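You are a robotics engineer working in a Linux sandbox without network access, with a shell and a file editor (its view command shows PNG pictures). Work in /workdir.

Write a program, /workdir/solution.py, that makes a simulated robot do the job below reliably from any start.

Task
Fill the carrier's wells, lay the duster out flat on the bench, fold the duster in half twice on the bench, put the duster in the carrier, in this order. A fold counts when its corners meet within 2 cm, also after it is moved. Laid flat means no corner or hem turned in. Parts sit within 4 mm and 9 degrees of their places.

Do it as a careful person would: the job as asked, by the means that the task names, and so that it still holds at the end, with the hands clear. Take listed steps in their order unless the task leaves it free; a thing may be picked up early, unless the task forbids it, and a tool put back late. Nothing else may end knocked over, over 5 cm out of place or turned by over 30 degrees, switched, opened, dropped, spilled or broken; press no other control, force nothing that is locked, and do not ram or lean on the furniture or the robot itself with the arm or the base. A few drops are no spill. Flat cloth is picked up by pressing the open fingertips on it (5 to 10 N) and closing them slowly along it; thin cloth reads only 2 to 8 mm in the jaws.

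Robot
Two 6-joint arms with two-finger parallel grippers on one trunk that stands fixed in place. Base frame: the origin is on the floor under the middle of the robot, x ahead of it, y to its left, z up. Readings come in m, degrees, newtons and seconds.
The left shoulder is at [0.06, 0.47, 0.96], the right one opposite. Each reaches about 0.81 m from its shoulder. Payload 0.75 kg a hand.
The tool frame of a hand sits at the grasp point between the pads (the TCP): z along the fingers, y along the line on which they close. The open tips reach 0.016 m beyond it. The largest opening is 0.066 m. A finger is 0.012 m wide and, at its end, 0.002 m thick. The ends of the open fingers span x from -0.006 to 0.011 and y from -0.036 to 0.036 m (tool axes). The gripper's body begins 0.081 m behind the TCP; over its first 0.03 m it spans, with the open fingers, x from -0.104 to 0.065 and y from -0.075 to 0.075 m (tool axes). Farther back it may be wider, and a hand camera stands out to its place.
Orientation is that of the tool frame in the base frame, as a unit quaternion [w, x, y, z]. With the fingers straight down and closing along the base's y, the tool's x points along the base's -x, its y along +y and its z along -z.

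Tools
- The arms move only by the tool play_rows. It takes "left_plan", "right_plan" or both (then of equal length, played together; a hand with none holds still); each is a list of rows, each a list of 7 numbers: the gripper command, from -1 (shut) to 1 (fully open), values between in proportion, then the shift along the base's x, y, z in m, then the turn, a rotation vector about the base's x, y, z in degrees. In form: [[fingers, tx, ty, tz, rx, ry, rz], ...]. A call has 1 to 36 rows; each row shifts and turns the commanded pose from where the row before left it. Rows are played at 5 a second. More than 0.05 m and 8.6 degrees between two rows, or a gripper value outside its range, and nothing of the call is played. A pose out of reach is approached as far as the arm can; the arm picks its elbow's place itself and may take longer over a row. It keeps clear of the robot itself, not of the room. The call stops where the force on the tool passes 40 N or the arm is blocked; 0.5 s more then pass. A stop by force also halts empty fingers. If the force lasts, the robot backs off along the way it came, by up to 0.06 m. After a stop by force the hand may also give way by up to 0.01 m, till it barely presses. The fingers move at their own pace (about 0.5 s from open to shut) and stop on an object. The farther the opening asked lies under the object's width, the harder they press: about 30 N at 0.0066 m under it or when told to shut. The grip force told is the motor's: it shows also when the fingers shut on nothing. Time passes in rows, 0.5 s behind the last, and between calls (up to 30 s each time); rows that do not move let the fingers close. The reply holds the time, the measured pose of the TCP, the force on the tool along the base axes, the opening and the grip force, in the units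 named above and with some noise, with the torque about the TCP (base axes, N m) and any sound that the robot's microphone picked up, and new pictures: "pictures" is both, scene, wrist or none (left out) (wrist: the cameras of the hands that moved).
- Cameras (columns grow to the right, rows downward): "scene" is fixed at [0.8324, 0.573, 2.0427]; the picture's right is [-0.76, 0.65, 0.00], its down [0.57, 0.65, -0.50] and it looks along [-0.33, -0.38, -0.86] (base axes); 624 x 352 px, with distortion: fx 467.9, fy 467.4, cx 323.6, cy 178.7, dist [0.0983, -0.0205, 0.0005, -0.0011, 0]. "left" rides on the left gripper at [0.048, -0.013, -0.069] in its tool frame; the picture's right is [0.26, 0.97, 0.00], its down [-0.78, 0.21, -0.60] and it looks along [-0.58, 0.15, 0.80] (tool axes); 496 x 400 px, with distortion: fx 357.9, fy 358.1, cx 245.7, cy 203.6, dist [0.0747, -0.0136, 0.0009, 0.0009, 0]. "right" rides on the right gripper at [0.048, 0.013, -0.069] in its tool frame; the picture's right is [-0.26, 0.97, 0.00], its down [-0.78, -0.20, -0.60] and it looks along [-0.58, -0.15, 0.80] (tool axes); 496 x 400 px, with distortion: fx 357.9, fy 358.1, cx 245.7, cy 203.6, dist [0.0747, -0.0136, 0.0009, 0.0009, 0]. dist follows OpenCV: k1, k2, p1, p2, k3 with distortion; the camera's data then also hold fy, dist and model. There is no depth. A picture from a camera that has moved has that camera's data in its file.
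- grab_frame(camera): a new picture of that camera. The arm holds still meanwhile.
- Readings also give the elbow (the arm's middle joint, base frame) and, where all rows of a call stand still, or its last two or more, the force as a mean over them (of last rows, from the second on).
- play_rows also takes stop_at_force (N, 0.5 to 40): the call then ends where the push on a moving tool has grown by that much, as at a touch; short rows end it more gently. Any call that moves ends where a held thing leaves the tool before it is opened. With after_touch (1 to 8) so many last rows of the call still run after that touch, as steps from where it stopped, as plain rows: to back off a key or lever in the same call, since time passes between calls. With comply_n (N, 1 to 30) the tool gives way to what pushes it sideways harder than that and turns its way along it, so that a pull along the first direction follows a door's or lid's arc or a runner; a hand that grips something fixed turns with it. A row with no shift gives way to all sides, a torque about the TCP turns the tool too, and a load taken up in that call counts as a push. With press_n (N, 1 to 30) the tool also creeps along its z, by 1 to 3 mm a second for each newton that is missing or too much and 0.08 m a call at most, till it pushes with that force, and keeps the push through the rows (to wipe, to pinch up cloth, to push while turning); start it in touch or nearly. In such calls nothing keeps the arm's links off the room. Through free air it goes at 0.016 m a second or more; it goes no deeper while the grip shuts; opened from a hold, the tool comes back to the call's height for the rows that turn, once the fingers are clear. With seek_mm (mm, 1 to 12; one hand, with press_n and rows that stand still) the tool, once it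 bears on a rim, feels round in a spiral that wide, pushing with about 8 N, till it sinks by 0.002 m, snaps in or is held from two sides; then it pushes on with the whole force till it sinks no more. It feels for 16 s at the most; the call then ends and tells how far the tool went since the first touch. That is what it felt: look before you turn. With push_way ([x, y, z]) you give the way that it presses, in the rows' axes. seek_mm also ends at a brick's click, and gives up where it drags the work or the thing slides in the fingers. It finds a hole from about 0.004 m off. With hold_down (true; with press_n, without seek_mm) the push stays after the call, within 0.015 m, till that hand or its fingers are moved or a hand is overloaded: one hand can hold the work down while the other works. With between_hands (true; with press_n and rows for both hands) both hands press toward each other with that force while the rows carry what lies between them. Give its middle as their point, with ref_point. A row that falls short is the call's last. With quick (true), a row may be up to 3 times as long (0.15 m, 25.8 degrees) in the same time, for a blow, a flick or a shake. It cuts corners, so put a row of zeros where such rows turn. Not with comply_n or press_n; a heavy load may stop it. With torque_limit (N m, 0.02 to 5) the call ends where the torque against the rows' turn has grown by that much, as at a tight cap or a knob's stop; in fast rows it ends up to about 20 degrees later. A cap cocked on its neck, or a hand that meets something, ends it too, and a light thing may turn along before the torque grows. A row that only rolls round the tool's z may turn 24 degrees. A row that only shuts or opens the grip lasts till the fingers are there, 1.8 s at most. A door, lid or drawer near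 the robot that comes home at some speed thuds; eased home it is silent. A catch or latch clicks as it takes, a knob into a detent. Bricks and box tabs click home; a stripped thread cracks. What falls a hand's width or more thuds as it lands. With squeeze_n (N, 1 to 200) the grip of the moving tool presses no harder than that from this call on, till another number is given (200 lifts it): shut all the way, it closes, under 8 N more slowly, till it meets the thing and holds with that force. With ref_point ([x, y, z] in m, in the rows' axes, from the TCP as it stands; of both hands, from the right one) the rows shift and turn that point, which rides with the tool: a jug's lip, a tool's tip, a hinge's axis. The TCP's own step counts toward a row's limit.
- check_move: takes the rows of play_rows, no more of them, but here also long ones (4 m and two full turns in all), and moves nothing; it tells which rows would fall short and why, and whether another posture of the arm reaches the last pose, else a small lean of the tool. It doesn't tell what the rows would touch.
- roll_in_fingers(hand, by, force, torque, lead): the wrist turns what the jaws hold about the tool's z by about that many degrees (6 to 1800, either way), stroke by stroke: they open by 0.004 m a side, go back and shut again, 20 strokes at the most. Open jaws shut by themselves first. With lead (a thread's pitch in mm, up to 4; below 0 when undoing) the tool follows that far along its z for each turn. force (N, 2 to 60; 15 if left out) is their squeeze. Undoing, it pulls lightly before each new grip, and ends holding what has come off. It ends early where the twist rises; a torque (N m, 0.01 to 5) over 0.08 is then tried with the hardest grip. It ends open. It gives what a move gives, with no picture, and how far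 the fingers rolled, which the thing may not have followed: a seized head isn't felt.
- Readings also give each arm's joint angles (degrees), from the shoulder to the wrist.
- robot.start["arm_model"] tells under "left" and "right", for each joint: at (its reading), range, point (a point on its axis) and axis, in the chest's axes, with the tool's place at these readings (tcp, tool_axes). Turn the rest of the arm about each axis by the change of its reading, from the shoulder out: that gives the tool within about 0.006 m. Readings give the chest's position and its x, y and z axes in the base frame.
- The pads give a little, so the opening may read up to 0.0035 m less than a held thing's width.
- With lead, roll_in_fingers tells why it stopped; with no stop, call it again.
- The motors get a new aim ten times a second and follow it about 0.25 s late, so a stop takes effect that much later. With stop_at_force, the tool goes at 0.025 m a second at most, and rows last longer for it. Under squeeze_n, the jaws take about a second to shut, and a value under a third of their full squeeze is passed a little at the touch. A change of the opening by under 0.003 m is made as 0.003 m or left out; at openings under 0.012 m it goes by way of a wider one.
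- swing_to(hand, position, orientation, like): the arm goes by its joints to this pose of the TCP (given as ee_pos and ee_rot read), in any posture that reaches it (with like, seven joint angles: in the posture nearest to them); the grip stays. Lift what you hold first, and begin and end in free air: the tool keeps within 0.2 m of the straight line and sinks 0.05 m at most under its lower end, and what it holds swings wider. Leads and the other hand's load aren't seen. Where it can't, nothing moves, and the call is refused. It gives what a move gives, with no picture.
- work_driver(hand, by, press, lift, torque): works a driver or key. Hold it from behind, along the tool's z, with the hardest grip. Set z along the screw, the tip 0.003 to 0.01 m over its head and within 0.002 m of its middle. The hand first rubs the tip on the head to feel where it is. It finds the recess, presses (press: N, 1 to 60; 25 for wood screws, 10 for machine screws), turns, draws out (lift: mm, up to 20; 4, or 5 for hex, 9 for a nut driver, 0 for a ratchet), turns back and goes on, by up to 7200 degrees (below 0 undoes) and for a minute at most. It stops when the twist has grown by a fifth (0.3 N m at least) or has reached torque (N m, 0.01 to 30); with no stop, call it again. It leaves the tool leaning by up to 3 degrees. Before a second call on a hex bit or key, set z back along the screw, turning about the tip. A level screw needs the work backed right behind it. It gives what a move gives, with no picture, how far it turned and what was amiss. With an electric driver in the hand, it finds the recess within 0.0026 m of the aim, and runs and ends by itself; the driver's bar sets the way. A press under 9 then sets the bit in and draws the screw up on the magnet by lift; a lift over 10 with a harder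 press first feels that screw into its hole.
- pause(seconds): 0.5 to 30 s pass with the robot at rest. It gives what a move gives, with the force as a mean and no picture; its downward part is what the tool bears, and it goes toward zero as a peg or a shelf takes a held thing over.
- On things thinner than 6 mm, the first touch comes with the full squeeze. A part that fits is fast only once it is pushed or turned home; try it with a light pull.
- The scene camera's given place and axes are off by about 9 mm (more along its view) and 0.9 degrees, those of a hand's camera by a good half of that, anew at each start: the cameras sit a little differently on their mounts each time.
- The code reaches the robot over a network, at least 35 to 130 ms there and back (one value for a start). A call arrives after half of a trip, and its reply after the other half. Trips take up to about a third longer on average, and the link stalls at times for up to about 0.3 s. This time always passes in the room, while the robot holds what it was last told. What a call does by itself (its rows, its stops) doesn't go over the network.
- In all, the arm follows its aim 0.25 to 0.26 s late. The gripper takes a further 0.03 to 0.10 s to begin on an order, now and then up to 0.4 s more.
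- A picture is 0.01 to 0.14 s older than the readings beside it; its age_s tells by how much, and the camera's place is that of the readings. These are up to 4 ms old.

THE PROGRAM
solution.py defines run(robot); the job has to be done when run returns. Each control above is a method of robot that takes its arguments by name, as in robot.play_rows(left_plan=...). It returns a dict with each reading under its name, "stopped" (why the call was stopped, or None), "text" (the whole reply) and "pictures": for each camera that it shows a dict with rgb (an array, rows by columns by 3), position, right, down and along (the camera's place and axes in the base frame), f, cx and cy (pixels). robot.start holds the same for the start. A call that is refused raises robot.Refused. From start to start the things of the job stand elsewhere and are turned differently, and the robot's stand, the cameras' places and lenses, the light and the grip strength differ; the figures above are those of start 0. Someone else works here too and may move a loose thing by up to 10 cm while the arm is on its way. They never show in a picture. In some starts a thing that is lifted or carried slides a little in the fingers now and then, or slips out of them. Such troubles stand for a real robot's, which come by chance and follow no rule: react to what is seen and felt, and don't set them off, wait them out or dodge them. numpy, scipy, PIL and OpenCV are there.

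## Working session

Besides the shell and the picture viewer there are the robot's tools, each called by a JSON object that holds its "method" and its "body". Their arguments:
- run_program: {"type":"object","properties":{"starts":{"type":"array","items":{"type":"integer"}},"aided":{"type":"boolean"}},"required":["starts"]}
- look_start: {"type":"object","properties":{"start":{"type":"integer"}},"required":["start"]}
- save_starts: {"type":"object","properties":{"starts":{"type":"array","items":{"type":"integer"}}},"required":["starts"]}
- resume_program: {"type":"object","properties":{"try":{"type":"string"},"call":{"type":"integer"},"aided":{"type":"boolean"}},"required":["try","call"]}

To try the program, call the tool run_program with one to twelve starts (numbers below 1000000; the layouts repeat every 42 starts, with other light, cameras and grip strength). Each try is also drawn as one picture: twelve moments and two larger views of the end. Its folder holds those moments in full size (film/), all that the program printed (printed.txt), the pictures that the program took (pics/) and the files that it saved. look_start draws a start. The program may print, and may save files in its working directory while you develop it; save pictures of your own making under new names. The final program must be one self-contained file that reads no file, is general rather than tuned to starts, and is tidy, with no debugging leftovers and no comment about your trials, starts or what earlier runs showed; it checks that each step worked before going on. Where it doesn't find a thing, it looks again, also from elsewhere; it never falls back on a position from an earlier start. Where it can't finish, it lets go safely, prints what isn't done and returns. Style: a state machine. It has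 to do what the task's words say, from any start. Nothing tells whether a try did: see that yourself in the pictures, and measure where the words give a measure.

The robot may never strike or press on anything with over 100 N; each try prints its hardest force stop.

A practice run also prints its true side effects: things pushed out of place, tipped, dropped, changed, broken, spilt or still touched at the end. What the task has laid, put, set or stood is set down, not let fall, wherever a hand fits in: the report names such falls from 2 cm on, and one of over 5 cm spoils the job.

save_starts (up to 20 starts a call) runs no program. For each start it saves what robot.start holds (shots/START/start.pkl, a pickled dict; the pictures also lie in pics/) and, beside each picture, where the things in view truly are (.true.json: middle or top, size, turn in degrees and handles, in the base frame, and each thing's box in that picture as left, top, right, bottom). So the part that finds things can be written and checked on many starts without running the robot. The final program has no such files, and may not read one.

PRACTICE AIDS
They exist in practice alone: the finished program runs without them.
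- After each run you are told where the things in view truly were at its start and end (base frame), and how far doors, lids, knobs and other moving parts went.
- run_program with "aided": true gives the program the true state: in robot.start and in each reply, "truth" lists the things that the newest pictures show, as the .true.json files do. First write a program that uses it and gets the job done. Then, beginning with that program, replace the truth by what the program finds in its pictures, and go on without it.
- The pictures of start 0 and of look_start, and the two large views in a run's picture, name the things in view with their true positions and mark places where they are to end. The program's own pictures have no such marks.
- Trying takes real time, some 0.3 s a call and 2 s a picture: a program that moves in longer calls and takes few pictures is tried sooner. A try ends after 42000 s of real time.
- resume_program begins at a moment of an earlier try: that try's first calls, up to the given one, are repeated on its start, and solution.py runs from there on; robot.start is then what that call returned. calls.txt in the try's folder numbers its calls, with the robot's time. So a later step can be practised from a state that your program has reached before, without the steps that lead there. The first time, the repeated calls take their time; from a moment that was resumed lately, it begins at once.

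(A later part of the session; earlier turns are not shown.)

```bash
cd /workdir/dev; sed -n 1,420p e_cloth.py
```

```text
from c_parts import *


# ---------------------------------------------------------------- seeing the duster

SIDE = 0.335        # of the square duster
STEP = 0.008        # the least change of shade in a millimetre that marks a hem


def yellowness(view):
    """Above zero where the picture shows the duster's colour."""
    red, green, blue = np.moveaxis(blur(view.rgb, 0.7), -1, 0)
    hue = np.minimum(green - 0.62 * red, 1.08 * red - green) / (green + 12)
    strength = (green - blue) / (green + 20)
    pale = view.clear & (strength < 0.27) & (hue > 0) & (green > 90)
    bench = np.percentile(strength[pale], 70) if pale.sum() > 500 else 0.17
    return np.minimum(strength - bench - 0.13, 2 * hue)


def straight(points):
    """The line on the bench (a x + b y + c = 0) that fits these points."""
    dx, dy, x, y = cv2.fitLine(np.float32(points[:, :2] * 1000), cv2.DIST_HUBER, 3, 1e-2, 1e-3).ravel()
    return np.array([-dy, dx, (dy * x - dx * y) / 1000])


def crossing(first, second):
    x, y, w = np.cross(first, second)
    return np.array([x / (w or 1e-9), y / (w or 1e-9), BENCH])


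Tip = collections.namedtuple("Tip", "point inward angle index")


class Outline:
    """The duster from straight above, pieced together from views."""

    def __init__(self, middle, half, step=0.002, height=BENCH + 0.003):
        self.grid, self.height = Grid(middle[:2] - half, middle[:2] + half, step), height
        self.colour = np.full(self.grid.shape, -0.2, np.float32)
        self.shade, self.creases = np.zeros((2, *self.grid.shape), np.float32)
        self.known = np.zeros(self.grid.shape, bool)
        self.mask = self.known.copy()
        self.field = np.full(self.grid.shape, -1.0)
        self.rim = np.zeros((0, 3))

    def add(self, view):
        colour, seen = self.grid.unwarp(view, yellowness(view), self.height)
        shade = self.grid.unwarp(view, np.log(blur(view.rgb[..., 0], 1.5) + 10), self.height)[0]
        fresh = seen & ~self.known
        self.colour[fresh], self.shade[fresh], self.known = colour[fresh], shade[fresh], self.known | seen
        self.creases[fresh] = np.hypot(*np.gradient(shade, self.grid.step))[fresh]
        patches, count = ndimage.label(ndimage.binary_opening(self.colour > 0))
        if count:
            disc = cv2.getStructuringElement(cv2.MORPH_ELLIPSE, (int(0.018 / self.grid.step) | 1,) * 2)
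            largest = np.uint8(patches == np.bincount(patches.ravel())[1:].argmax() + 1)
            self.mask = ndimage.binary_fill_holes(cv2.morphologyEx(largest, cv2.MORPH_CLOSE, disc))
            self.field = ndimage.distance_transform_edt(self.mask) - ndimage.distance_transform_edt(~self.mask)
            contour = max(cv2.findContours(np.uint8(self.mask), cv2.RETR_EXTERNAL, cv2.CHAIN_APPROX_NONE)[0], key=len)
            self.rim = np.c_[self.grid.place(contour[:, 0, ::-1]), np.full(len(contour), BENCH)]
        return self

    @property
    def area(self):
        return self.mask.sum() * self.grid.step ** 2

    @property
    def middle(self):
        return at_height(self.grid.place(np.argwhere(self.mask).mean(0)), BENCH)

    @property
    def rumpled(self):
        """The area that is sharply creased, away from the hems."""
        return ((self.creases > 25) & (self.field * self.grid.step > 0.022)).sum() * self.grid.step ** 2

    def read(self, raster, points):
        return sample(raster, self.grid.cells(np.atleast_2d(points))[..., ::-1])

    def depth(self, points):
        """How far inside the outline these points lie."""
        return self.read(self.field, points) * self.grid.step

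    def unseen(self):
        """The middle of the longest stretch where the duster runs out of the views, or None."""
        edges, count = ndimage.label(self.mask & ndimage.binary_dilation(~self.known, iterations=2), np.ones((3, 3)))
        if not count:
            return None
        cells = np.argwhere(edges == np.bincount(edges.ravel())[1:].argmax() + 1)
        return at_height(self.grid.place(cells.mean(0)), BENCH)

    def tips(self, reach=0.03):
        """The corners of the outline."""
        if len(self.rim) * self.grid.step < 4 * reach:
            return []
        along = np.r_[0, np.cumsum(length(np.diff(self.rim, axis=0, append=self.rim[:1])))]

        def at(distances):
            return np.stack([np.interp(distances, along[:-1], c, period=along[-1]) for c in self.rim.T], -1)
        back, ahead = unit(at(along[:-1] - reach) - self.rim), unit(at(along[:-1] + reach) - self.rim)
        angles = np.degrees(np.arccos(np.clip((back * ahead).sum(1), -1, 1)))
        inward = unit(back + ahead)
        window = int(1.5 * reach / self.grid.step) | 1
        hidden = self.read(np.float32(ndimage.binary_dilation(~self.known, iterations=2, border_value=1)), self.rim)
        hidden = ndimage.maximum_filter1d(hidden, window, mode="wrap") > 0
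        angles[hidden | (self.depth(self.rim + inward * reach / 3) < 0)] = 180
        angles += np.linspace(0, 1e-3, len(angles))     # breaks ties
        sharpest = ndimage.minimum_filter1d(angles, window, mode="wrap")
        return [Tip(self.rim[i], inward[i], angles[i], i) for i in np.flatnonzero((angles == sharpest) & (angles < 135))]

    def sharpened(self, tip):
        """The tip where its two flanks meet, if they are straight enough for that."""
        for first, last in ((0.014, 0.07), (0.007, 0.04)):
            offsets = np.arange(first / self.grid.step, last / self.grid.step).astype(int)
            flanks = [self.rim[(tip.index + side * offsets) % len(self.rim)] for side in (1, -1)]
            lines = [straight(flank) for flank in flanks]
            point, bent = crossing(*lines), max((flank[:, :2] @ line[:2]).std() for flank, line in zip(flanks, lines))
            if length(point - tip.point) < 0.85 * first and bent < 0.0012:
                back, ahead = (unit(flank.mean(0) - point) for flank in flanks)
                return Tip(point, unit(back + ahead), np.degrees(np.arccos(back @ ahead)), tip.index)
        return tip

    def roughness(self, tip):
        """How creased the cloth looks behind a tip."""
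        points = np.array([tip.point + distance * way(bearing(tip.inward) + angle)
                           for distance in np.arange(0.012, 0.06, 0.003) for angle in range(-40, 41, 5)])
        points = points[self.depth(points) > 0.007]
        return self.read(self.creases, points).mean() if len(points) else np.inf

    def bulge(self, first, second):
        """How far the outline between two tips strays from the straight line."""
        rim = np.roll(self.rim, -first.index, 0) - first.point
        offsets, split = abs(rim @ np.cross(UP, unit(second.point - first.point))), second.index - first.index
        return min(offsets[:split].max(), offsets[split:].max())

    def near_tips(self):
        """The tips nearest the robot: on the right, on the left."""
        return [min(self.tips(), key=lambda tip: tip.point @ way(side)) for side in (45, -45)]

    def near_hem_free(self):
        """Whether a whole hem lies nearest the robot, with the rest of the duster opened out behind it."""
        if self.area < 0.4 * SIDE ** 2 or len(self.tips()) < 2:
            return False
        right, left = self.near_tips()
        across = left.point - right.point
        behind = ((self.rim - right.point) @ np.cross(unit(across), UP)).max()
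        print('   NEARHEM', right.angle.round(), left.angle.round(), length(across).round(3), behind.round(3), self.bulge(right, left))  # DEV
        return abs(length(across) - SIDE + 0.01) < 0.02 and max(right.angle, left.angle) < 112 and behind > 0.62 * SIDE \
            and self.bulge(right, left) < 0.025

    def offset(self, point, inward, half=0.008):
        """How far inward of a point the duster begins, along a short stretch of its edge; NaN if that is not seen."""
        offsets, found = np.arange(-0.05, 0.05, 0.0005), []
        for aside in np.arange(-half, half, 0.002):
            line = point + aside * np.cross(UP, inward) + offsets[:, None] * inward
            entry = (self.depth(line) > 0).argmax()
            if entry >= 6 and self.read(np.float32(self.known), line[entry - 6]) > 0.99:
                found.append(offsets[entry])
        return np.median(found) if len(found) > 2 else np.nan

    def top_hem(self, point, inward, half=0.012):
        """How far inward of a point the innermost hem runs. It shows as a sharp step in the shade."""
        offsets = np.arange(-0.015, 0.05, 0.001)
        fan = point + np.arange(-half, half, 0.001)[:, None, None] * np.cross(UP, inward) + offsets[:, None] * inward
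        entries = (self.depth(fan) > 0).argmax(1)[:, None]
        shade = np.take_along_axis(self.read(self.shade, fan), np.clip(np.arange(len(offsets)), entries + 3, len(offsets) - 1), 1)
        sharp, smooth = (abs(ndimage.gaussian_filter(shade, (3, width), (0, 1))) for width in (0.7, 3))
        return np.median(np.where(sharp - smooth > STEP, offsets - 0.001, offsets[entries]).max(1))

    def spread(self, corner, first, second, buried):
        """How far apart the corners of the layers lie, where sides of these directions meet. buried: those seen before."""
        diagonal = unit(first + second)
        most = 0.02 + max(self.top_hem(corner, diagonal, 0.005) - 0.012, 0)      # hems cross the diagonal; wrinkles seldom do
        top = corner + sum(min(self.top_hem(corner + 0.033 * side, inward), most) * inward for side, inward in ((first, second), (second, first)))
        blunt = self.top_hem(top, diagonal, 0.005) - 0.0025
        top = top + diagonal * (blunt if 0.002 < blunt < 0.016 else 0)      # its tip may be tucked under
        rim = np.vstack([top, self.rim[length(self.rim - corner) < 0.05]])
        points = rim[[0, (rim @ (first + 0.4 * second)).argmin(), (rim @ (second + 0.4 * first)).argmin()]]
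        points = np.vstack([points, *(point for point in buried if length(point - corner) < 0.06)])
        print('   POINTS', *(points[:, :2] * 1e3).round().astype(int))  # DEV
        return length(points[:, None] - points).max()

    def corners(self):
        """Where the four sides, taken as straight, meet: near right, far right, far left, near left."""
        corners = np.c_[cv2.boxPoints(cv2.minAreaRect(np.float32(self.rim[:, :2]))), np.full(4, BENCH)]
        corners = corners[np.argsort([bearing(corner - corners.mean(0)) for corner in corners])]
        corners = np.roll(corners, -np.argmax(unit(np.roll(corners, -1, 0) - corners)[:, 0]), 0)
        lines = []
        for first, second in zip(corners, np.roll(corners, -1, 0)):
            inward = np.cross(UP, unit(second - first))
            fan = np.linspace(first, second, 30)[4:-4, None] + np.arange(-0.005, 0.1, 0.0005)[:, None] * inward
            lines.append(straight(fan[np.arange(len(fan)), (self.depth(fan) > 0).argmax(1)]))
        return np.array([crossing(lines[i - 1], lines[i]) for i in range(4)])

    def folds(self, allowance=0.0):
        """0, 1 or 2 where this is the outline of the duster flat, or neatly folded so often; else None."""
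        if self.area < SIDE ** 2 / 5:
            return None
        corners = self.corners()
        sides = length(corners - np.roll(corners, -1, 0))
        strays = self.depth(np.linspace(corners, np.roll(corners, -1, 0), 40)[2:-2])
        print('   SHAPE area %.4f sides' % self.area, (sides * 1e3).round(), 'corners', (self.depth(corners) * 1e3).round(), 'strays', (strays.min(0) * 1e3).round(), (strays.max(0) * 1e3).round(), 'at', corners[0, :2])  # DEV
        if self.depth(corners).min() < -0.012 - allowance or abs(strays).max() > 0.011 + allowance:
            return None
        for folds, shares, most in ((0, (1, 1), 0.012), (1, (0.5, 1), 0.009), (2, (0.5, 0.5), 0.009)):
            excess = sides - SIDE * np.tile(shares, 2)
            if excess.min() > -0.014 - allowance / 2 and excess.max() < most + allowance / 2:
                return None if folds == 2 and self.rumpled > 4e-4 else folds
        return None


def overhead(arm, point, distance, yaw=0.0):
    """A pose that shows a point from as steeply above as the arm can reach."""
    toward, best = arm.toward(point), None
    for spot, lean in itertools.product((-0.15, -0.3), range(-25, 45, 5)):
        tool = arm.aiming(hand(toward + yaw, lean, toward), point, distance, (0.0, spot))
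        steepness = unit(apply(tool, arm.mount[:3, 3]) - point)[2] + 0.1 * spot
        if (best is None or steepness > best[0]) and tool[2, 3] > BENCH + 0.09 and arm.stretch(tool) < 0.95 \
                and arm.reaches(tool):
            best = steepness, tool
    return viewpoint(arm, point, distance) if best is None else best[1]


def onlooker(rig, point):
    """The arm that is to look at a point. The other one gets out of its way."""
    arm = rig.left if point[1] > -0.08 else rig.right
    park(rig, rig.other(arm))
    return arm


def survey(rig, expected):
    """Look until the whole outline of the duster has been seen. Returns None if it is not there."""
    arm, outline, aim = onlooker(rig, expected), Outline(expected, 0.55), expected
    for sway in (0, 0, 0, 15, -15, 0):
        rig.move({arm: [clear_of_bench(arm), overhead(arm, aim, 0.46, sway)]}, speed=0.3, grips={arm: 1})
        outline.add(rig.look(arm))
        if outline.area < 0.002:
            return None
        edge = outline.unseen()
        if edge is None:
            break
        aim = edge + 0.04 * unit(edge - outline.middle)
    return outline


def close_look(rig, arm, point):
    """The outline round a point, from just above it."""
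    rig.move({arm: [clear_of_bench(arm), overhead(arm, point, 0.24)]}, speed=0.25, grips={arm: 1})
    return Outline(point, 0.09, 0.001).add(rig.look(arm))


def corner_spread(rig, corners, index, buried):
    """From close by: how far apart the layers lie at one corner of the folded duster."""
    corner, arm = corners[index], onlooker(rig, corners.mean(0))
    first, second = unit(corners[[index - 1, index - 3]] - corner)
    outline = close_look(rig, arm, corner + 0.02 * (first + second))
    spread = outline.spread(corner, first, second, buried)
    draw(rig, outline, 'spread', [corner, *buried]); print('   SPREAD %d %.0f' % (index, 1e3 * spread))  # DEV
    return spread


def find_duster(rig, carrier, expected):
    """The duster's outline: looked for where it is expected, then from the scene camera, then along the bench."""
    outline = None if expected is None else survey(rig, expected)
    if outline is None:
        park(rig, *rig.arms)
        rough = Outline(carrier[:3, 3], 0.9, 0.004).add(rig.look_scene())
        spots = [rough.middle] if rough.area > 0.005 else []
        for spot in spots + list(apply(carrier, [(0.05, 0.4, 0), (0.05, 0.1, 0), (0.3, 0.4, 0), (0.05, 0.65, 0)])):
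            outline = outline or survey(rig, spot)
    if outline is None:
        raise Setback("the duster is not found")
    return outline


# ---------------------------------------------------------------- taking hold of the duster

DOWN = [0, 0, -1]
GAPE = 0.036        # the opening for letting go
LIP = 0.008         # between a hem and the fingertip that stands on the bench beside it
MARGIN = 0.008      # between a corner's hold and the hem that it carries
END_HOLD = 0.068    # between the hold on the once folded duster's end and its hems
SCOOP = 0.028       # how far a finger goes under the folded duster's crease
NEAREST = 0.252     # the least x at which a hand on the bench keeps clear of the robot's stand
HELD = 0.0008       # least opening of fingers that hold cloth
DOUBLED = 0.00205   # the same for two layers

# A way to pinch: the opening, how closely the hand follows the inner finger, and its tilt onto the outer finger.
Pinch = collections.namedtuple("Pinch", "opening follow tilt", defaults=(0.0, 0.0))
ONE_PLY, TWO_PLY = Pinch(0.034, 0.7, 3.2), Pinch(0.057, 1.0, 2.5)

# Where a hold was taken, the bearings (from the hand's yaw) of the hem that it carries and of the way out of the
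# cloth, and how much of that hem's length it takes up.
Hold = collections.namedtuple("Hold", "tool hem outward inset", defaults=(0.0, 90.0, 0.034))


def edge_hold(tool, inward):
    return Hold(tool, outward=bearing(-inward) - bearing(tool[:3, 1]) + 90)


def yaw_of(arm):
    """The hand's yaw, were it stood upright."""
    axis = np.cross(arm.tool[:3, 2], -UP)
    return bearing(turn(unit(axis) * np.arccos(-arm.tool[2, 2])) @ arm.tool[:3, 1]) - 90


def easiest(arm, tools, suits=lambda tool: True, easy=0.93):
    """The first pose well within reach, else the least stretched one within reach at all, else None."""
    for tool in sorted(tools, key=lambda tool: max(arm.stretch(tool), easy)):
        if arm.stretch(tool) < 0.965 and suits(tool) and arm.reaches(tool):
            return tool
    return None


def has_room(tool, opening, solids):
    """Whether a hand with its fingertips near the bench keeps clear of the robot's stand and of the solids."""
    points = apply(tool, hand_points(opening))
    points[:, 2] = np.maximum(points[:, 2], BENCH + 0.005)
    return min(tool[0, 3], backed(tool, 0.12)[0, 3]) > NEAREST and clearance(points, solids) > 0.003


def aloft(arm, point, rotation, easy=0.93):
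    """A pose with the fingertips at a point, leaning out of a rotation as far as the reach needs, or None."""
    most = 43 + 400 * np.clip(point[2] - BENCH - 0.02, 0, 0.1)
    tools = [holding(tilted(rotation, way(arm.toward(point)), lean), point) for lean in (*np.arange(0, most, 2.5), -10, -20, -30)]
    return easiest(arm, tools, lambda tool: tool[2, 2] < -np.cos(np.radians(most)), easy)


def tilted(rotation, toward, degrees):
    """The rotation with the fingertips pointing that much farther along a level direction."""
    return turn(np.cross(toward, UP) * np.radians(degrees)) @ rotation


def raised(arm, height):
    tool = aloft(arm, arm.tip + UP * height, arm.tool[:3, :3])
    return backed(arm.tool, height) if tool is None else tool


def clear_of_bench(arm, height=0.12):
    if arm.tip[2] > BENCH + height:
        return arm.tool
    tool = aloft(arm, at_height(arm.tip, BENCH + height), hand(yaw_of(arm)))
    return backed(arm.tool, height) if tool is None else tool


def hand_solid(tool, margin):
    """The gripper's body as an obstacle for the other hand."""
    return tool @ pose(position=(-0.02, 0, -0.25)), np.array([0.085, 0.075, 0.11]), margin


def over_hem(arm, point, inward, solids, style, freedom=20):
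    """A pose with one fingertip on the cloth and the other on the bench beside the hem, or None."""
    toward, tools = arm.toward(point), []
    for change, lean in itertools.product(sorted(range(-freedom, freedom + 1, 10), key=abs), (*range(0, 46, 5), -15)):
        closing = way(bearing(inward) + change)
        rotation = tilted(hand(toward + wrap(bearing(closing) + 90 - toward, 180), lean), closing, style.tilt)
        tools.append(holding(rotation, point + (style.opening - LIP) / 2 * inward - LIP / 2 * closing))
    return easiest(arm, tools, lambda tool: has_room(tool, style.opening, solids)
                   and arm.reaches(pinching(tool, inward, style, 0.01)))


def pinching(tool, inward, style, width):
    """The pose of a hand that began its pinch at this one, when its fingers have come to that width."""
    closing = np.sign(tool[:3, 1] @ inward) * unit(at_height(tool[:3, 1], 0))
    return shifted(tool, style.follow * (style.opening - width) / 2 * closing)


def scooping(point, inward, tilt, width):
    """The pose of a hand that tilts onto its outer finger, with that finger's tip at a point."""
    return holding(hand(bearing(inward) - 90, tilt, bearing(inward)), point, TIP - (0, width / 2, 0))


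def sawing(arm, point, inward, solids):
    """Poses that work a fingertip under the crease at a point, or None. It saws along the crease so as to drag no cloth in."""
    sways = 0.012 * np.r_[0, np.tile([1, 0, -1, 0], 5)]
    points = point + np.outer(np.linspace(-0.02, SCOOP, len(sways)), inward) + np.outer(sways, np.cross(inward, UP))
    for change, first in itertools.product((0, -8, 8, -16), (36, 39, 42, 45, 33)):
        tools = [scooping(at, way(bearing(inward) + change), tilt, OPENING) for at, tilt in zip(points, np.linspace(first, first + 8, len(points)))]
        if has_room(tools[0], OPENING, solids) and arm.reaches(tools[0]) and easiest(arm, tools[-1:]) is not None:
            return tools
    return None


def over_corner(arm, tip, other, solids, margin=MARGIN):
    """A pose for pinching a tip, its way into the cloth, and the way of the hem that runs toward another point.

    The fingers close along that hem if the arm can reach so, else across it."""
    side = np.sign(np.cross(tip.inward, other - tip.point)[2]) or 1.0
    along = way(bearing(tip.inward) + side * min(tip.angle, 100) / 2)
    across = side * np.cross(along, UP)
    tool = over_hem(arm, tip.point + margin * across, along, solids, ONE_PLY)
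    if tool is not None:
        return tool, along, along
    return over_hem(arm, tip.point + 0.018 * along, across, solids, ONE_PLY, 30), across, along


def lane(carrier, *least):
    """A frame for the work between the carrier and the bench's left end; the duster's near right corner is to lie at its origin."""
    frame = holding(spin(min(bearing(carrier[:3, 0]), 0.0)), apply(carrier, (0.215, 0.228, 0)), np.array([SIDE, 0, 0]))
    least = np.minimum(least, (np.inf, apply(carrier, (-0.1, 0.345, 0))[1]))
    return shifted(frame, frame[:3, :2] @ np.maximum(least - frame[:2, 3], 0))


class ClothHands:
    """What the hands can do with the duster. Each step raises a Setback where it fails."""

    def __init__(self, rig):
        self.rig, self.left, self.right = rig, rig.left, rig.right
        self.holds = {}
        self.carrier, self.solids = None, []

    def press_on(self, arm, tool, opening, force):
        """Bring the fingertips down to a pose and press them on what lies there."""
        if tool is None:
            raise Setback("a place on the duster is out of reach")
        rig = self.rig
        rig.move({arm: [shifted(tool, UP * 0.08), shifted(tool, UP * 0.045)]}, grips={arm: order(opening)}, squeeze_n=200)
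        rig.move({arm: shifted(tool, UP * 0.025)}, speed=0.08)
        rig.move({arm: shifted(tool, UP * 0.009)}, speed=0.06)
        if length(gap(arm.tool, shifted(tool, UP * 0.009))[3:]) > 0.012:
            raise Setback("the hand did not get to the duster")
        rig.play({arm: [None] * 6}, press_n=force, push_way=DOWN)
```

```bash
cd /workdir/dev; sed -n 421,760p e_cloth.py
```

```text
    def slide(self, arm, tools, opening):
        """Press on the duster at the first pose and slide it, with all its layers, to the last."""
        if any(tool is None for tool in tools):
            raise Setback("a place is out of reach")
        self.press_on(arm, tools[0], opening, 3)
        if tools[1:]:
            lows = [apply(tool, hand_points(opening))[:, 2].min() for tool in (arm.tool, *tools[1:])]
            self.rig.move({arm: [shifted(tool, UP * (lows[0] - low)) for tool, low in zip(tools[1:], lows[1:])]},
                          speed=0.05, press_n=3, push_way=DOWN)
            note(self.rig, 'SLID', arm, tools[-1])  # DEV
        self.rig.move({arm: raised(arm, 0.05)}, speed=0.1)

    def pinch(self, arm, tool, inward, style, least=HELD + 0.0003):
        """Press the fingertips on the cloth, close them slowly along it and lift; without a good hold, smooth it out again."""
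        rig = self.rig
        self.press_on(arm, tool, style.opening, 7)
        widths = np.r_[np.arange(style.opening, 0.006, -0.005), 0, 0]
        tools = [pinching(tool, inward, style, max(width, 0.004)) for width in widths]
        rows = [np.r_[order(width), step[3:], 0, 0, 0].tolist() for width, step in zip(widths[1:], map(gap, tools, tools[1:]))]
        rig.take(rig.robot.play_rows(**{arm.side + "_plan": rows}, press_n=7, push_way=DOWN))
        arm.grip = -1.0
        if rig.reply["stopped"]:
            print('   GATHER', rig.reply["stopped"][60:200], arm.force, rig.other(arm).force)  # DEV
            rig.set_grip(arm, 0)
        rig.move({arm: shifted(arm.tool, UP * 0.025)}, speed=0.08)
        note(rig, 'PINCH', arm)  # DEV
        if arm.width >= least:
            return True
        rig.move({arm: shifted(tools[-1], 0.012 * UP)}, speed=0.08)
        self.stroke({arm: -inward})
        return False

    def carry(self, goals, speed=0.2):
        """Take the hands that hold the duster through their poses (with no speed, one a row), and see that it came along."""
        if any(tool is None for tools in goals.values() for tool in tools):
            raise Setback("a place is out of reach")
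        widths = {arm: arm.width for arm in goals}
        if speed is None:
            self.rig.play(goals, quick=True)
        else:
            self.rig.move(goals, speed)
        for arm, tools in goals.items():
            note(self.rig, 'carried', arm, tools[-1])  # DEV
            if arm.width < HELD <= widths[arm]:
                raise Setback("the duster slipped out of the fingers")
            if length(gap(arm.tool, tools[-1])[3:]) > 0.04:
                raise Setback("a hand that carries the duster was held up")

    def stroke(self, ways):
        """Open the fingers, stroke the hem outward with the inner ones and lift them off."""
        self.rig.play({arm: [None] * 3 for arm in ways}, dict.fromkeys(ways, order(GAPE)))
        strokes = {}
        for arm, outward in ways.items():
            rotation = tilted(hand(yaw_of(arm)), outward, 8)
            tools = (aloft(arm, arm.tip + out * outward - UP * 0.003, rotation, 0.95) for out in np.linspace(0.012, 0.044, 9))
            tools = list(itertools.takewhile(lambda tool: tool is not None and has_room(tool, GAPE, self.solids), tools))
            strokes[arm] = [tools[0], tools[-1]] if tools else [arm.tool] * 2
        self.rig.move(strokes, speed=0.08)
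        self.rig.move({arm: clear_of_bench(arm) for arm in ways})

    def release(self):
        self.stroke({arm: way(yaw_of(arm) + hold.outward) for arm, hold in self.holds.items()})
        self.holds.clear()

    def put_down(self):
        """Lay down what may still be held: where it was taken if that is near, else in the open."""
        holds = self.holds
        if any(arm.width >= HELD for arm in holds):
            for arm in [arm for arm in holds if arm.width < HELD and arm.tip[2] > BENCH + 0.15]:
                self.rig.set_grip(arm, GAPE)
                del holds[arm]
        park(self.rig, *(arm for arm in self.rig.arms if arm not in holds))
        if all(arm.tip[2] < BENCH + 0.15 for arm in holds):
            tools = {arm: hold.tool if length(gap(arm.tool, hold.tool)[3:]) < 0.12 else arm.tool for arm, hold in holds.items()}
            self.rig.move({arm: shifted(tool, UP * (0.012 - clearance(apply(tool, hand_points(GAPE)), self.solids)))
                           for arm, tool in tools.items()}, speed=0.1)
            self.release()
        elif len(holds) == 1:
            self.trail_out(*holds)
        else:
            self.lay_away(min(length(self.left.tip - self.right.tip), 0.3))

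    # -------- one hand on a crumpled duster

    def dragging(self, tip, goal, inward):
        """Poses for dragging a tip to a goal with the left hand's fingertips, or None."""
        arm, turned = self.left, wrap(bearing(inward) - bearing(tip.inward))
        points = np.linspace(tip.point + 0.018 * tip.inward, goal + 0.018 * inward, 5)
        yaws = arm.toward(points[2]) + np.linspace(-0.5, 0.5, 5) * np.clip(turned, -100, 100)
        tools = [aloft(arm, point, hand(yaw)) for point, yaw in zip(points, yaws)]
        return tools if all(tool is not None and has_room(tool, 0, self.solids) for tool in tools) else None

    def overhang(self, points):
        """How far points of the duster lie too near the bench's edge, or the robot, to be pinched."""
        return np.maximum(-0.146 - apply(inverse(self.carrier), points)[..., 0], NEAREST - 0.005 - points[..., 0])

    def standing_on(self, outline, near):
        """A hand, and a pose for it with both fingertips on the duster, as close to a point as may be."""
        spots = outline.grid.points(BENCH)[::5, ::5][outline.mask[::5, ::5]]
        spots = spots[self.overhang(spots) < -0.018]
        depths = outline.depth(spots) if len(spots) else np.zeros(0)
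        spots = spots[depths > min(0.022, 0.8 * depths.max(initial=0))]
        for arm, spot in itertools.product(self.rig.arms, spots[np.argsort(length(spots - near))]):
            tool = aloft(arm, spot, hand(arm.toward(spot)))
            if tool is not None and has_room(tool, OPENING, self.solids):
                park(self.rig, self.rig.other(arm))
                return arm, tool
        raise Setback("the duster is out of reach")

    def draw_in(self, outline):
        """Slide the part of the duster that lies nearest the robot farther onto the bench."""
        arm, tool = self.standing_on(outline, outline.rim[self.overhang(outline.rim).argmax()])
        ends = [aloft(arm, apply(tool, TIP) + 0.055 * way(toward), tool[:3, :3]) for toward in (0, 30, 60)]
        self.slide(arm, [tool, next((end for end in ends if end is not None and has_room(end, GAPE, self.solids)), None)], GAPE)

    def take_top(self, arm, tool, styles):
        """Pinch the top layer, with both fingertips on it, in the first of these ways that holds."""
        closing = unit(at_height(tool[:3, 1], 0))
        if not any(self.pinch(arm, tool, closing, style) for style in styles):
            raise Setback("the fingers got no hold of the duster")
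        self.holds[arm] = Hold(arm.tool)

    def peeling(self, outline, start, end):
        """Poses that carry the top layer between two points (ahead, left) counted from the near left corner, or None."""
        corners = outline.corners()
        ahead = unit(corners[2] - corners[3])
        start, end = corners[3] + np.array([start, end]) @ [ahead, np.cross(UP, ahead)]
        tools = [aloft(self.left, start + share * (end - start) + UP * height, hand(bearing(ahead)))
                 for share, height in ((0, 0), (0.15, 0.075), (0.5, 0.105), (0.85, 0.07), (1, 0.025))]
        clear = outline.depth(start) > 0.02 and apply(inverse(self.carrier), end)[1] > 0.22
        return tools if clear and all(tool is not None and has_room(tool, GAPE, self.solids) for tool in tools) else None

    def peel(self, tools):
        park(self.rig, self.right)
        self.take_top(self.left, tools[0], map(Pinch, (0.037, 0.04, 0.043, 0.05)))
        self.holds[self.left] = Hold(tools[0], outward=-90)
        self.carry({self.left: tools[1:]}, speed=0.12)
        self.release()

    def fetch(self, outline):
        """Pinch the duster's top layer and lift it, so that it falls open, and trail it out. Returns where it was let go."""
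        arm, tool = self.standing_on(outline, outline.middle - way(np.random.uniform(-60, 60)))
        self.take_top(arm, tool, map(Pinch, (0.037, 0.05, OPENING)))
        self.carry({arm: [clear_of_bench(arm, 0.3)]})
        return self.trail_out(arm)

    def trail_out(self, arm):
        """Lay the duster that hangs from one hand down in a line, its lowest corner first. Returns where it was let go."""
        frame = lane(self.carrier, 0.275, -0.01)
        legs = (((0.06, 0.12, 0.5), (-0.05, 0.08, 0.5), (0.03, 0.1, 0.3), (0.22, 0.19, 0.1), (0.37, 0.26, 0.025))
                if arm is self.left else ((0.16, 0.12, 0.42), (0.14, 0.11, 0.2), (0.06, 0.04, 0.025)))
        self.carry({arm: [aloft(arm, point, hand(arm.toward(point))) for point in apply(frame, legs)]})
        self.release()
        return apply(frame, legs[-1])

    # -------- both hands on a hem

    def take_corner(self, arm, tip, other, solids):
        """Look at a tip closely and pinch it by the hem that runs toward another point."""
        for margin in MARGIN + np.array([0, 0.002, 0.005]):
            outline = close_look(self.rig, arm, tip.point + 0.02 * tip.inward)
            near = [seen for seen in outline.tips() if length(seen.point - tip.point) < 0.05]
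            if not near:
                draw(self.rig, outline, 'lost')  # DEV
                raise Setback("the duster's corner is no longer where it was seen")
            tip = outline.sharpened(min(near, key=lambda seen: length(seen.point - tip.point) + seen.angle / 2000))
            tool, inward, along = over_corner(arm, tip, other, solids, margin)
            draw(self.rig, outline, 'tip', [] if tool is None else apply(tool, [TIP + [0, s * GAPE / 2, 0] for s in (1, -1)]))  # DEV
            if self.pinch(arm, tool, inward, ONE_PLY):
                yaw = yaw_of(arm)
                self.holds[arm] = Hold(arm.tool, bearing(along) - yaw, bearing(-inward) - yaw, 0.024 + 0.004 * (inward @ along))
                return
        raise Setback("the fingers got no hold of the duster")

    def take_hem(self, first, second):
        """The right hand takes one tip, then the left hand the other."""
        park(self.rig, self.left)
        self.take_corner(self.right, first, second.point, self.solids)
        self.take_corner(self.left, second, first.point, self.solids + [hand_solid(self.right.tool, 0.02)])
        if self.right.width < HELD:
            raise Setback("the duster slipped out of the fingers")
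        self.carry({arm: [raised(arm, 0.07)] for arm in self.holds})

    @property
    def whole_hem(self):
        """The distance of hands that hold a whole hem between them."""
        return SIDE - sum(hold.inset for hold in self.holds.values())

    def hem_poses(self, frame, span, legs):
        """Poses of the hands that carry a hem along the frame. A leg is (x, height) or (x, height, lean, toward)."""
        goals, apart = {}, np.clip(400 * (0.26 - span), 0, 35)      # on a short hem the hands lean away from each other
        for arm, y, side in ((self.right, 0.0, 1), (self.left, span, -1)):
            ahead, goals[arm] = bearing(frame[:3, 0]), []
            for x, z, lean, toward in ((*leg, apart, 90)[:4] for leg in legs):
                rotation = hand(ahead + side * 90 - self.holds[arm].hem, lean, ahead + side * toward)
                goals[arm].append(aloft(arm, apply(frame, (x, y + self.holds[self.right].inset, z)), rotation))
        return goals

    def carry_hem(self, frame, span, legs, speed=0.2):
        self.carry(self.hem_poses(frame, span, legs), speed)

    def put_hem(self, frame, span):
        """Set the held hem down along the frame's y axis, drawn straight, so that its corners fall outward.

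        A corner that stands up between the fingers is stroked flat; one that is doubled down springs out by itself."""
        doubled = {arm: arm.width > DOUBLED for arm in self.holds}
        for x, height, stretch, speed in ((MARGIN + 0.02, 0.04, 0, 0.1), (MARGIN, 0.014, 0.012, 0.06)):
            self.carry({arm: self.hem_poses(shifted(frame, -stretch / 2 * frame[:3, 1]), span + stretch,
                                            [(x, height + 0.008, -20, 90) if doubled[arm] else (x, height, 25, 90)])[arm]
                        for arm in doubled}, speed)
        self.stroke({arm: way(yaw_of(arm) + hold.outward) * (not doubled[arm]) for arm, hold in self.holds.items()})
        self.holds.clear()

    def hang_up(self):
        """Lift the hem and draw the hands apart, to its length or until it is taut. Returns their distance."""
        left, right, pulls = self.left, self.right, []
        span = min(length(left.tip - right.tip) - 0.003, self.whole_hem)
        self.carry_hem(lane(self.carrier, 0.275, -0.01), span, [(0.07, 0.38)])
        away = unit(at_height(left.tip - right.tip, 0))
        while span < self.whole_hem - 0.01 and len(pulls) < 20:
            before = length(left.tip - right.tip)
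            self.carry({left: [shifted(left.tool, away * 0.012)]}, speed=0.08)
            pulls.append((right.force - left.force) @ away / 2)
            span = length(left.tip - right.tip)
            if span - before < 0.006 or pulls[-1] - pulls[0] > 2.5:
                return span - 0.008
        return self.whole_hem

    def draw_over_edge(self, frame, span):
        """Lower the hanging duster before the bench and draw it over the edge, till its lower hem lies at the frame's origin."""
        before = apply(inverse(frame) @ self.carrier, [(-0.185, 0.25, 0), (-0.185, 0.55, 0)])[:, 0].min()
        self.carry_hem(frame, span, [(before, 0.38)])
        self.rig.take(self.rig.robot.pause(seconds=1.0))
        hems(self.rig, 'hung')  # DEV
        self.carry_hem(frame, span, [(before, 0.27)])
        self.carry_hem(frame, span, [(-0.02, 0.26), (0.09, 0.22), (0.17, 0.175)], speed=0.15)
        self.carry_hem(frame, span, [(0.2, 0.16)], speed=0.06)
        hems(self.rig, 'drawn')  # DEV

    def lay_away(self, span):
        """Lay the hanging duster out from the bench's edge on, and let go as far away as the right hand reaches."""
        frame = lane(self.carrier, 0.28, -0.01)
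        self.draw_over_edge(frame, span)
        ends = itertools.product(np.arange(0.32, 0.15, -0.01), np.arange(0.015, 0.05, 0.01))
        for reach, height in sorted(ends, key=lambda end: end[1] - 0.5 * end[0]):
            legs = [(reach - 0.02, 0.09), (reach, height)]
            tools = itertools.chain(*self.hem_poses(frame, span, legs).values())
            if all(tool is not None and has_room(tool, GAPE, self.solids) for tool in tools):
                break
        print('   LAY span %.3f release at %.3f %.3f' % (span, reach, height))  # DEV
        if reach < 0.285:       # too short to lay it flat: its near corners are to be taken next
            self.carry_hem(frame, span, [(0.235, 0.17)], speed=0.08)
        self.carry_hem(frame, span, legs, speed=0.15)
        self.release()

    def swing_out(self, span):
        """Swing the hanging duster out, so that its far hem lands beyond the hands' reach, and draw it straight."""
        frame = lane(self.carrier, 0.275, -0.01)
        for reach in np.arange(0.31, 0.15, -0.01):
            if self.hem_poses(frame, span, [(reach + 0.005, 0.365)])[self.right][0] is not None:
                break
        print('   SWING span %.3f reach %.3f' % (span, reach))  # DEV
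        legs = [(reach - short, height) for short, height in
                ((0.27, 0.365), (0.18, 0.365), (0.09, 0.365), (0, 0.365), (0, 0.345), (0.025, 0.245), (0.07, 0.16), (0.09, 0.14))]
        self.carry_hem(frame, span, legs[:1])
        self.rig.take(self.rig.robot.pause(seconds=2.0))
        self.carry_hem(frame, span, legs[1:], speed=None)
        self.carry_hem(frame, span, [(0.09, 0.085)], speed=0.12)
        self.put_hem(frame, span)

    # -------- folding

    def lower_corner(self, arm, expected, inward):
        """The tip that lies on the bench, seen from the hand above it; None while it is hidden."""
        view = self.rig.look(arm)
        outline, fingers = Outline(expected, 0.14, 0.001).add(view), view.on_level(view.pixels(arm.tip), BENCH)[0]
        tips = [outline.sharpened(tip) for tip in outline.tips(0.018) if tip.inward @ inward > 0.7 and length(tip.point - fingers) > 0.022]
        draw(self.rig, outline, 'hem', [expected]); print('   CORNER', arm.side, [(((t.point - expected)[:2] * 1e3).round(), int(t.angle)) for t in tips])  # DEV
        return min(tips, key=lambda tip: tip.point @ inward, default=None)

    def lower_hem(self, frame):
        """Carry the held hem back till each hand has seen its lower corner. Returns those that were seen."""
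        corners, aside = {}, 0.0
        self.carry_hem(frame, self.whole_hem, [(0.15, 0.125, 20, 145)], speed=0.1)
        for leg in ((0.11, 0.095), (0.08, 0.075), (0.05, 0.06), (0.02, 0.055)):
            self.carry_hem(shifted(frame, aside * frame[:3, 1]), self.whole_hem, [(*leg, 45, 145)], speed=0.1)
            for arm, y, inward in ((self.right, 0, 45), (self.left, SIDE, -45)):
                tip = None if arm in corners else self.lower_corner(arm, apply(frame, (0.02, y + aside, 0)), frame[:3, :3] @ way(inward))
                if tip is not None:
                    corners[arm], aside = tip.point, np.clip(apply(inverse(frame), tip.point)[1] - y, -0.04, 0.01)
            if len(corners) == 2:
                break
        return corners

    def fold_square(self):
        """Lay the held duster's lower half anew, and bring the held hem back onto the corners that are seen lying there."""
        frame, drift = lane(self.carrier, 0.3, 0.03), np.zeros(3)       # the lower half may land beside the hands' way
        for _ in range(3):
            self.draw_over_edge(shifted(frame, -drift / 2), self.whole_hem)
            corners = self.lower_hem(shifted(frame, drift / 2))
            if self.left not in corners:
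                continue
            left = corners[self.left]
            hem, aside = left - corners.get(self.right, left), apply(inverse(frame), left)[1] - SIDE
            if abs(length(hem) - SIDE + 0.005) < 0.015 and unit(hem) @ frame[:3, 1] > 0.975 and aside < 0.035:
                found = holding(spin(bearing(hem) - 90.4), left - hem / 2, np.array([0.005, SIDE / 2 - 0.002, 0]))
                return self.put_hem(found, self.whole_hem)
            drift = frame[:3, 1] * np.clip(aside + drift @ frame[:3, 1] / 2, -0.05, 0.02)
        self.swing_out(self.whole_hem)
        raise Setback("the duster's lower half does not lie straight")

    def edge_point(self, arm, corner, along, inward, distance):
        """From close by: the point of the folded duster's edge that lies this far along it from a corner."""
        outline = close_look(self.rig, arm, corner + 0.04 * along + 0.015 * inward)
        point = corner + (distance + np.nan_to_num(outline.offset(corner + 0.03 * inward, along))) * along
        offset = outline.offset(point, inward)
        print('   EDGE %.4f %.4f' % ((point - corner) @ along - distance, offset))  # DEV
        if np.isnan(offset):
            raise Setback("the duster's edge is no longer where it was seen")
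        return point + offset * inward

    def carry_edge(self, origin, along, legs, speed=0.1):
        """Take the strip's end along it. A leg is (distance, height, lean along the strip)."""
        arm, hold = self.left, self.holds[self.left]
        level = hand(bearing(-along) - hold.outward, -np.degrees(np.arcsin(hold.tool[2, 0])))
        self.carry({arm: [aloft(arm, origin + distance * along + height * UP, tilted(level, along, lean))
                          for distance, height, lean in legs]}, speed)

    def take_edge(self, point, along, failures):
        """Pinch both layers at the strip's end, lift them and see that neither has stayed behind.

        An end that is doubled down in the fingers keeps the loose corners stiff, so that is mostly asked for."""
        arm = self.left
        style = TWO_PLY._replace(opening=TWO_PLY.opening + 0.002 * (failures % 3), tilt=TWO_PLY.tilt - 0.4 * (failures % 3))
        tool = over_hem(arm, point, along, self.solids, style)
        if not self.pinch(arm, tool, along, style, 2 * DOUBLED if failures % 4 < 3 else DOUBLED):
            raise Setback("the fingers got no good hold of the duster")
        self.holds[arm] = edge_hold(tool, along)
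        self.carry_edge(point, along, [(0.052, 0.052, 0)])
```

```bash
cd /workdir/dev; cat devjob.py sol_cycle.py sol_whole.py; ls ../runs | tail -30; df -h /workdir | tail -1
```

```text
from devutil import *
from g_job import *
hook_outline(Outline)
START=os.getcwd().split('start')[-1]
def resumed(name,robot):
    job=Job.__new__(Job); got=load(name,robot)
    if isinstance(got[1],dict): job.rig=got[0]; job.__dict__.update(got[1])
    else:
        job.rig,job.calibration=got[:2]; job.parts=make_parts(); job.waiting=[]
        for p in job.parts: p.frame=well_frame(job.carrier,p.name); p.fallen=False; p.handled=True
    for k,v in DEFAULTS().items(): job.__dict__.setdefault(k,v)
    job.setbacks=collections.Counter(); numbered(job.rig.robot); renew(job); return job
def DEFAULTS(): return dict(stalls=0,strips=0,tray=[],buried=[],peelings=0,layings=0,holds={},folds=None,outline=None,expected=None,marks=[],held=None,goals=None,calibrated=True,parts_seen=False,stowed=False,stuck=False)
def keep(job,name): save(name+'_'+START,job.rig,{k:v for k,v in job.__dict__.items() if k not in('rig','setbacks')})
Arm.balance=np.ones(3,np.float32)
def shot(rig,arm,name): cv2.imwrite('g%s.png'%name,np.uint8(np.clip(rig.look(arm).rgb[...,::-1],0,255)))
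def tilt(T,axis,deg): return holding(turn(axis*np.radians(deg))@T[:3,:3],apply(T,TIP))
def variant():
    k=int(open('/workdir/ck/variant').read()); open('/workdir/ck/variant','w').write(str(k+1)); return k
def tcorners(rig):
    return np.array(truth_of(rig.robot.grab_frame(camera='scene'))['duster']['own_corners'])

def checkpoint(job,step):
    job.next=step.__name__
    rig=job.rig; rob=rig.robot; rep=rig.reply; rig.robot=None; rig.reply={k:v for k,v in rep.items() if k!='pictures'}
    d={k:v for k,v in job.__dict__.items() if k not in('rig','setbacks')}; job.calibration.sightings=[]
    os.makedirs('ck',exist_ok=True); pickle.dump((rig,d),__import__('gzip').open('ck/%d.pkl.gz'%rob.n,'wb',1)); rig.robot=rob; rig.reply=rep
    print('STATE folds',job.folds,job.next,'t=%.0f'%rep['time'])
builtins.checkpoint=checkpoint
def again(run,call,robot):
    """the job as it was after an inspection; returns it and its next state"""
    job=Job.__new__(Job); job.rig,d=pickle.load(__import__('gzip').open('/workdir/runs/%s/ck/%d.pkl.gz'%(run,call))); job.__dict__.update(d)
    for k,v in DEFAULTS().items(): job.__dict__.setdefault(k,v)
    job.rig.robot=Proxy(robot,call); job.setbacks=collections.Counter(); numbered(job.rig.robot); renew(job)
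    return job,getattr(job,job.next) if hasattr(job,'next') else {None:job.open_duster,0:job.fold_first,1:job.fold_second,2:job.stow_duster}[job.folds]

def watch_pinches(job):
    """a picture after every closing"""
    real=job.rig.robot._r
    class W:
        def __getattr__(s,n): return getattr(real,n)
        def play_rows(s,**k):
            side='left' if 'left_plan' in k else 'right'; closing='press_n' in k and k[side+'_plan'][-1][0]<-0.99
            r=real.play_rows(**k,**({'pictures':'wrist'} if closing else {}))
            if closing: cv2.imwrite('g%03dshut_%.0f.png'%(job.rig.robot.n,r[side+'_gripper_width']*1e4),np.uint8(r['pictures'][side]['rgb'][70:370,100:400,::-1]))
            return r
    job.rig.robot._r=W()

def trace_legs(job,split=True):
    import e_cloth
    real=e_cloth.carry
    def carry(rig,goals,speed=0.2):
        n=len(next(iter(goals.values())))
        for g in ([{a:t[i:i+1] for a,t in goals.items()} for i in range(n)] if split else [goals]):
            real(rig,g,speed); c=tcorners(rig)
            print('LEG',*[((a.tip-UP*BENCH)*1e3).round().astype(int) for a in goals],'|',*((c-UP*BENCH)*1e3).round().astype(int))
    e_cloth.carry=carry

def guarded(f):
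    def run(robot):
        quiet()
        try: f(robot)
        except Exception:
            import traceback; print('CRASH',' | '.join(l.strip() for l in traceback.format_exc().split('\n')[-9:] if '^^' not in l and l.strip())[-420:],file=sys.__stdout__)
    return run

def closeups(job,folds):
    o=job.outline; rig=job.rig
    if not 0.024<o.area<0.036 or o.depth(o.corners()).min()<-0.02: return
    q=o.corners(); arm=rig.left if o.middle[1]>-0.08 else rig.right; p=q[3]+0.03*unit(q[1]-q[3]); stack(rig,'seen')
    T=[t for t in (arm.aiming(hand(yaw,lean),p,0.19,(0.0,-0.25)) for yaw in (-40,-20,0) for lean in (-10,0,10)) if arm.reaches(t) and t[0,3]>0.24]
    if T: rig.move({arm:T[0]},speed=0.25); snap(rig,arm,'c')
builtins.closeups=closeups

def renew(job):
    if not hasattr(job,'hands'): job.hands=ClothHands(job.rig); job.opener=Opener(job.hands)
    job.hands.carrier,job.hands.solids=job.carrier,job.solids(None)+job.tray; job.opener.__dict__.setdefault('swings',0); job.patience=job.rig.reply['time']+500
import sys; sys.path.insert(0,'/workdir/dev')
from devjob import *
import e_cloth, random
Job.stow_duster=Job.unfold_duster
real=ClothHands.fold_strip; real1=Job.fold_first
rnd=random.Random(int(START)); K=[int(START)]; ONE=ONE_PLY
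def fold_strip(self,corners):
    K[0]+=1; o,h=(0.053,0.057)[K[0]%2],(0.068,0.077)[K[0]//2%2]
    e_cloth.TWO_PLY=Pinch(o,1.0,2.6,0.02); e_cloth.END_HOLD=h
    print('VARIANT',o,h); hems(self.rig,'strip')
    r=real(self,corners); hems(self.rig,'packet'); return r
ClothHands.fold_strip=fold_strip
def fold_first(self):
    o,s=rnd.choice((0.031,0.036)),rnd.choice((0.003,-0.001)); print('ONEPLY',o,s)
    e_cloth.ONE_PLY=Pinch(o,0.7,3.2); e_cloth.SINK=s
    try: return real1(self)
    finally: e_cloth.ONE_PLY=ONE
Job.fold_first=fold_first
@guarded
def run(robot):
    job=Job(Proxy(robot)); numbered(job.rig.robot); job.patience=720
    job.get_ready(); job.waiting=[]
    job.run(job.resume)
import sys; sys.path.insert(0,'/workdir/dev')
from devjob import *
@guarded
def run(robot):
    job=Job(Proxy(robot)); numbered(job.rig.robot); job.patience=1150
    job.run(job.resume)
219_start150
219_start151
219_start152
219_start153
219_start154
219_start155
219_start156
219_start157
219_start158
220_start155
221_start155
222_start155
223_start155
224_start155
225_start155
226_start155
227_start155
228_start155
229_start159
229_start160
229_start161
229_start162
229_start163
229_start164
229_start165
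229_start166
229_start167
229_start168
229_start169
229_start170
/dev/vda        252G   15G   67G  19% /
```

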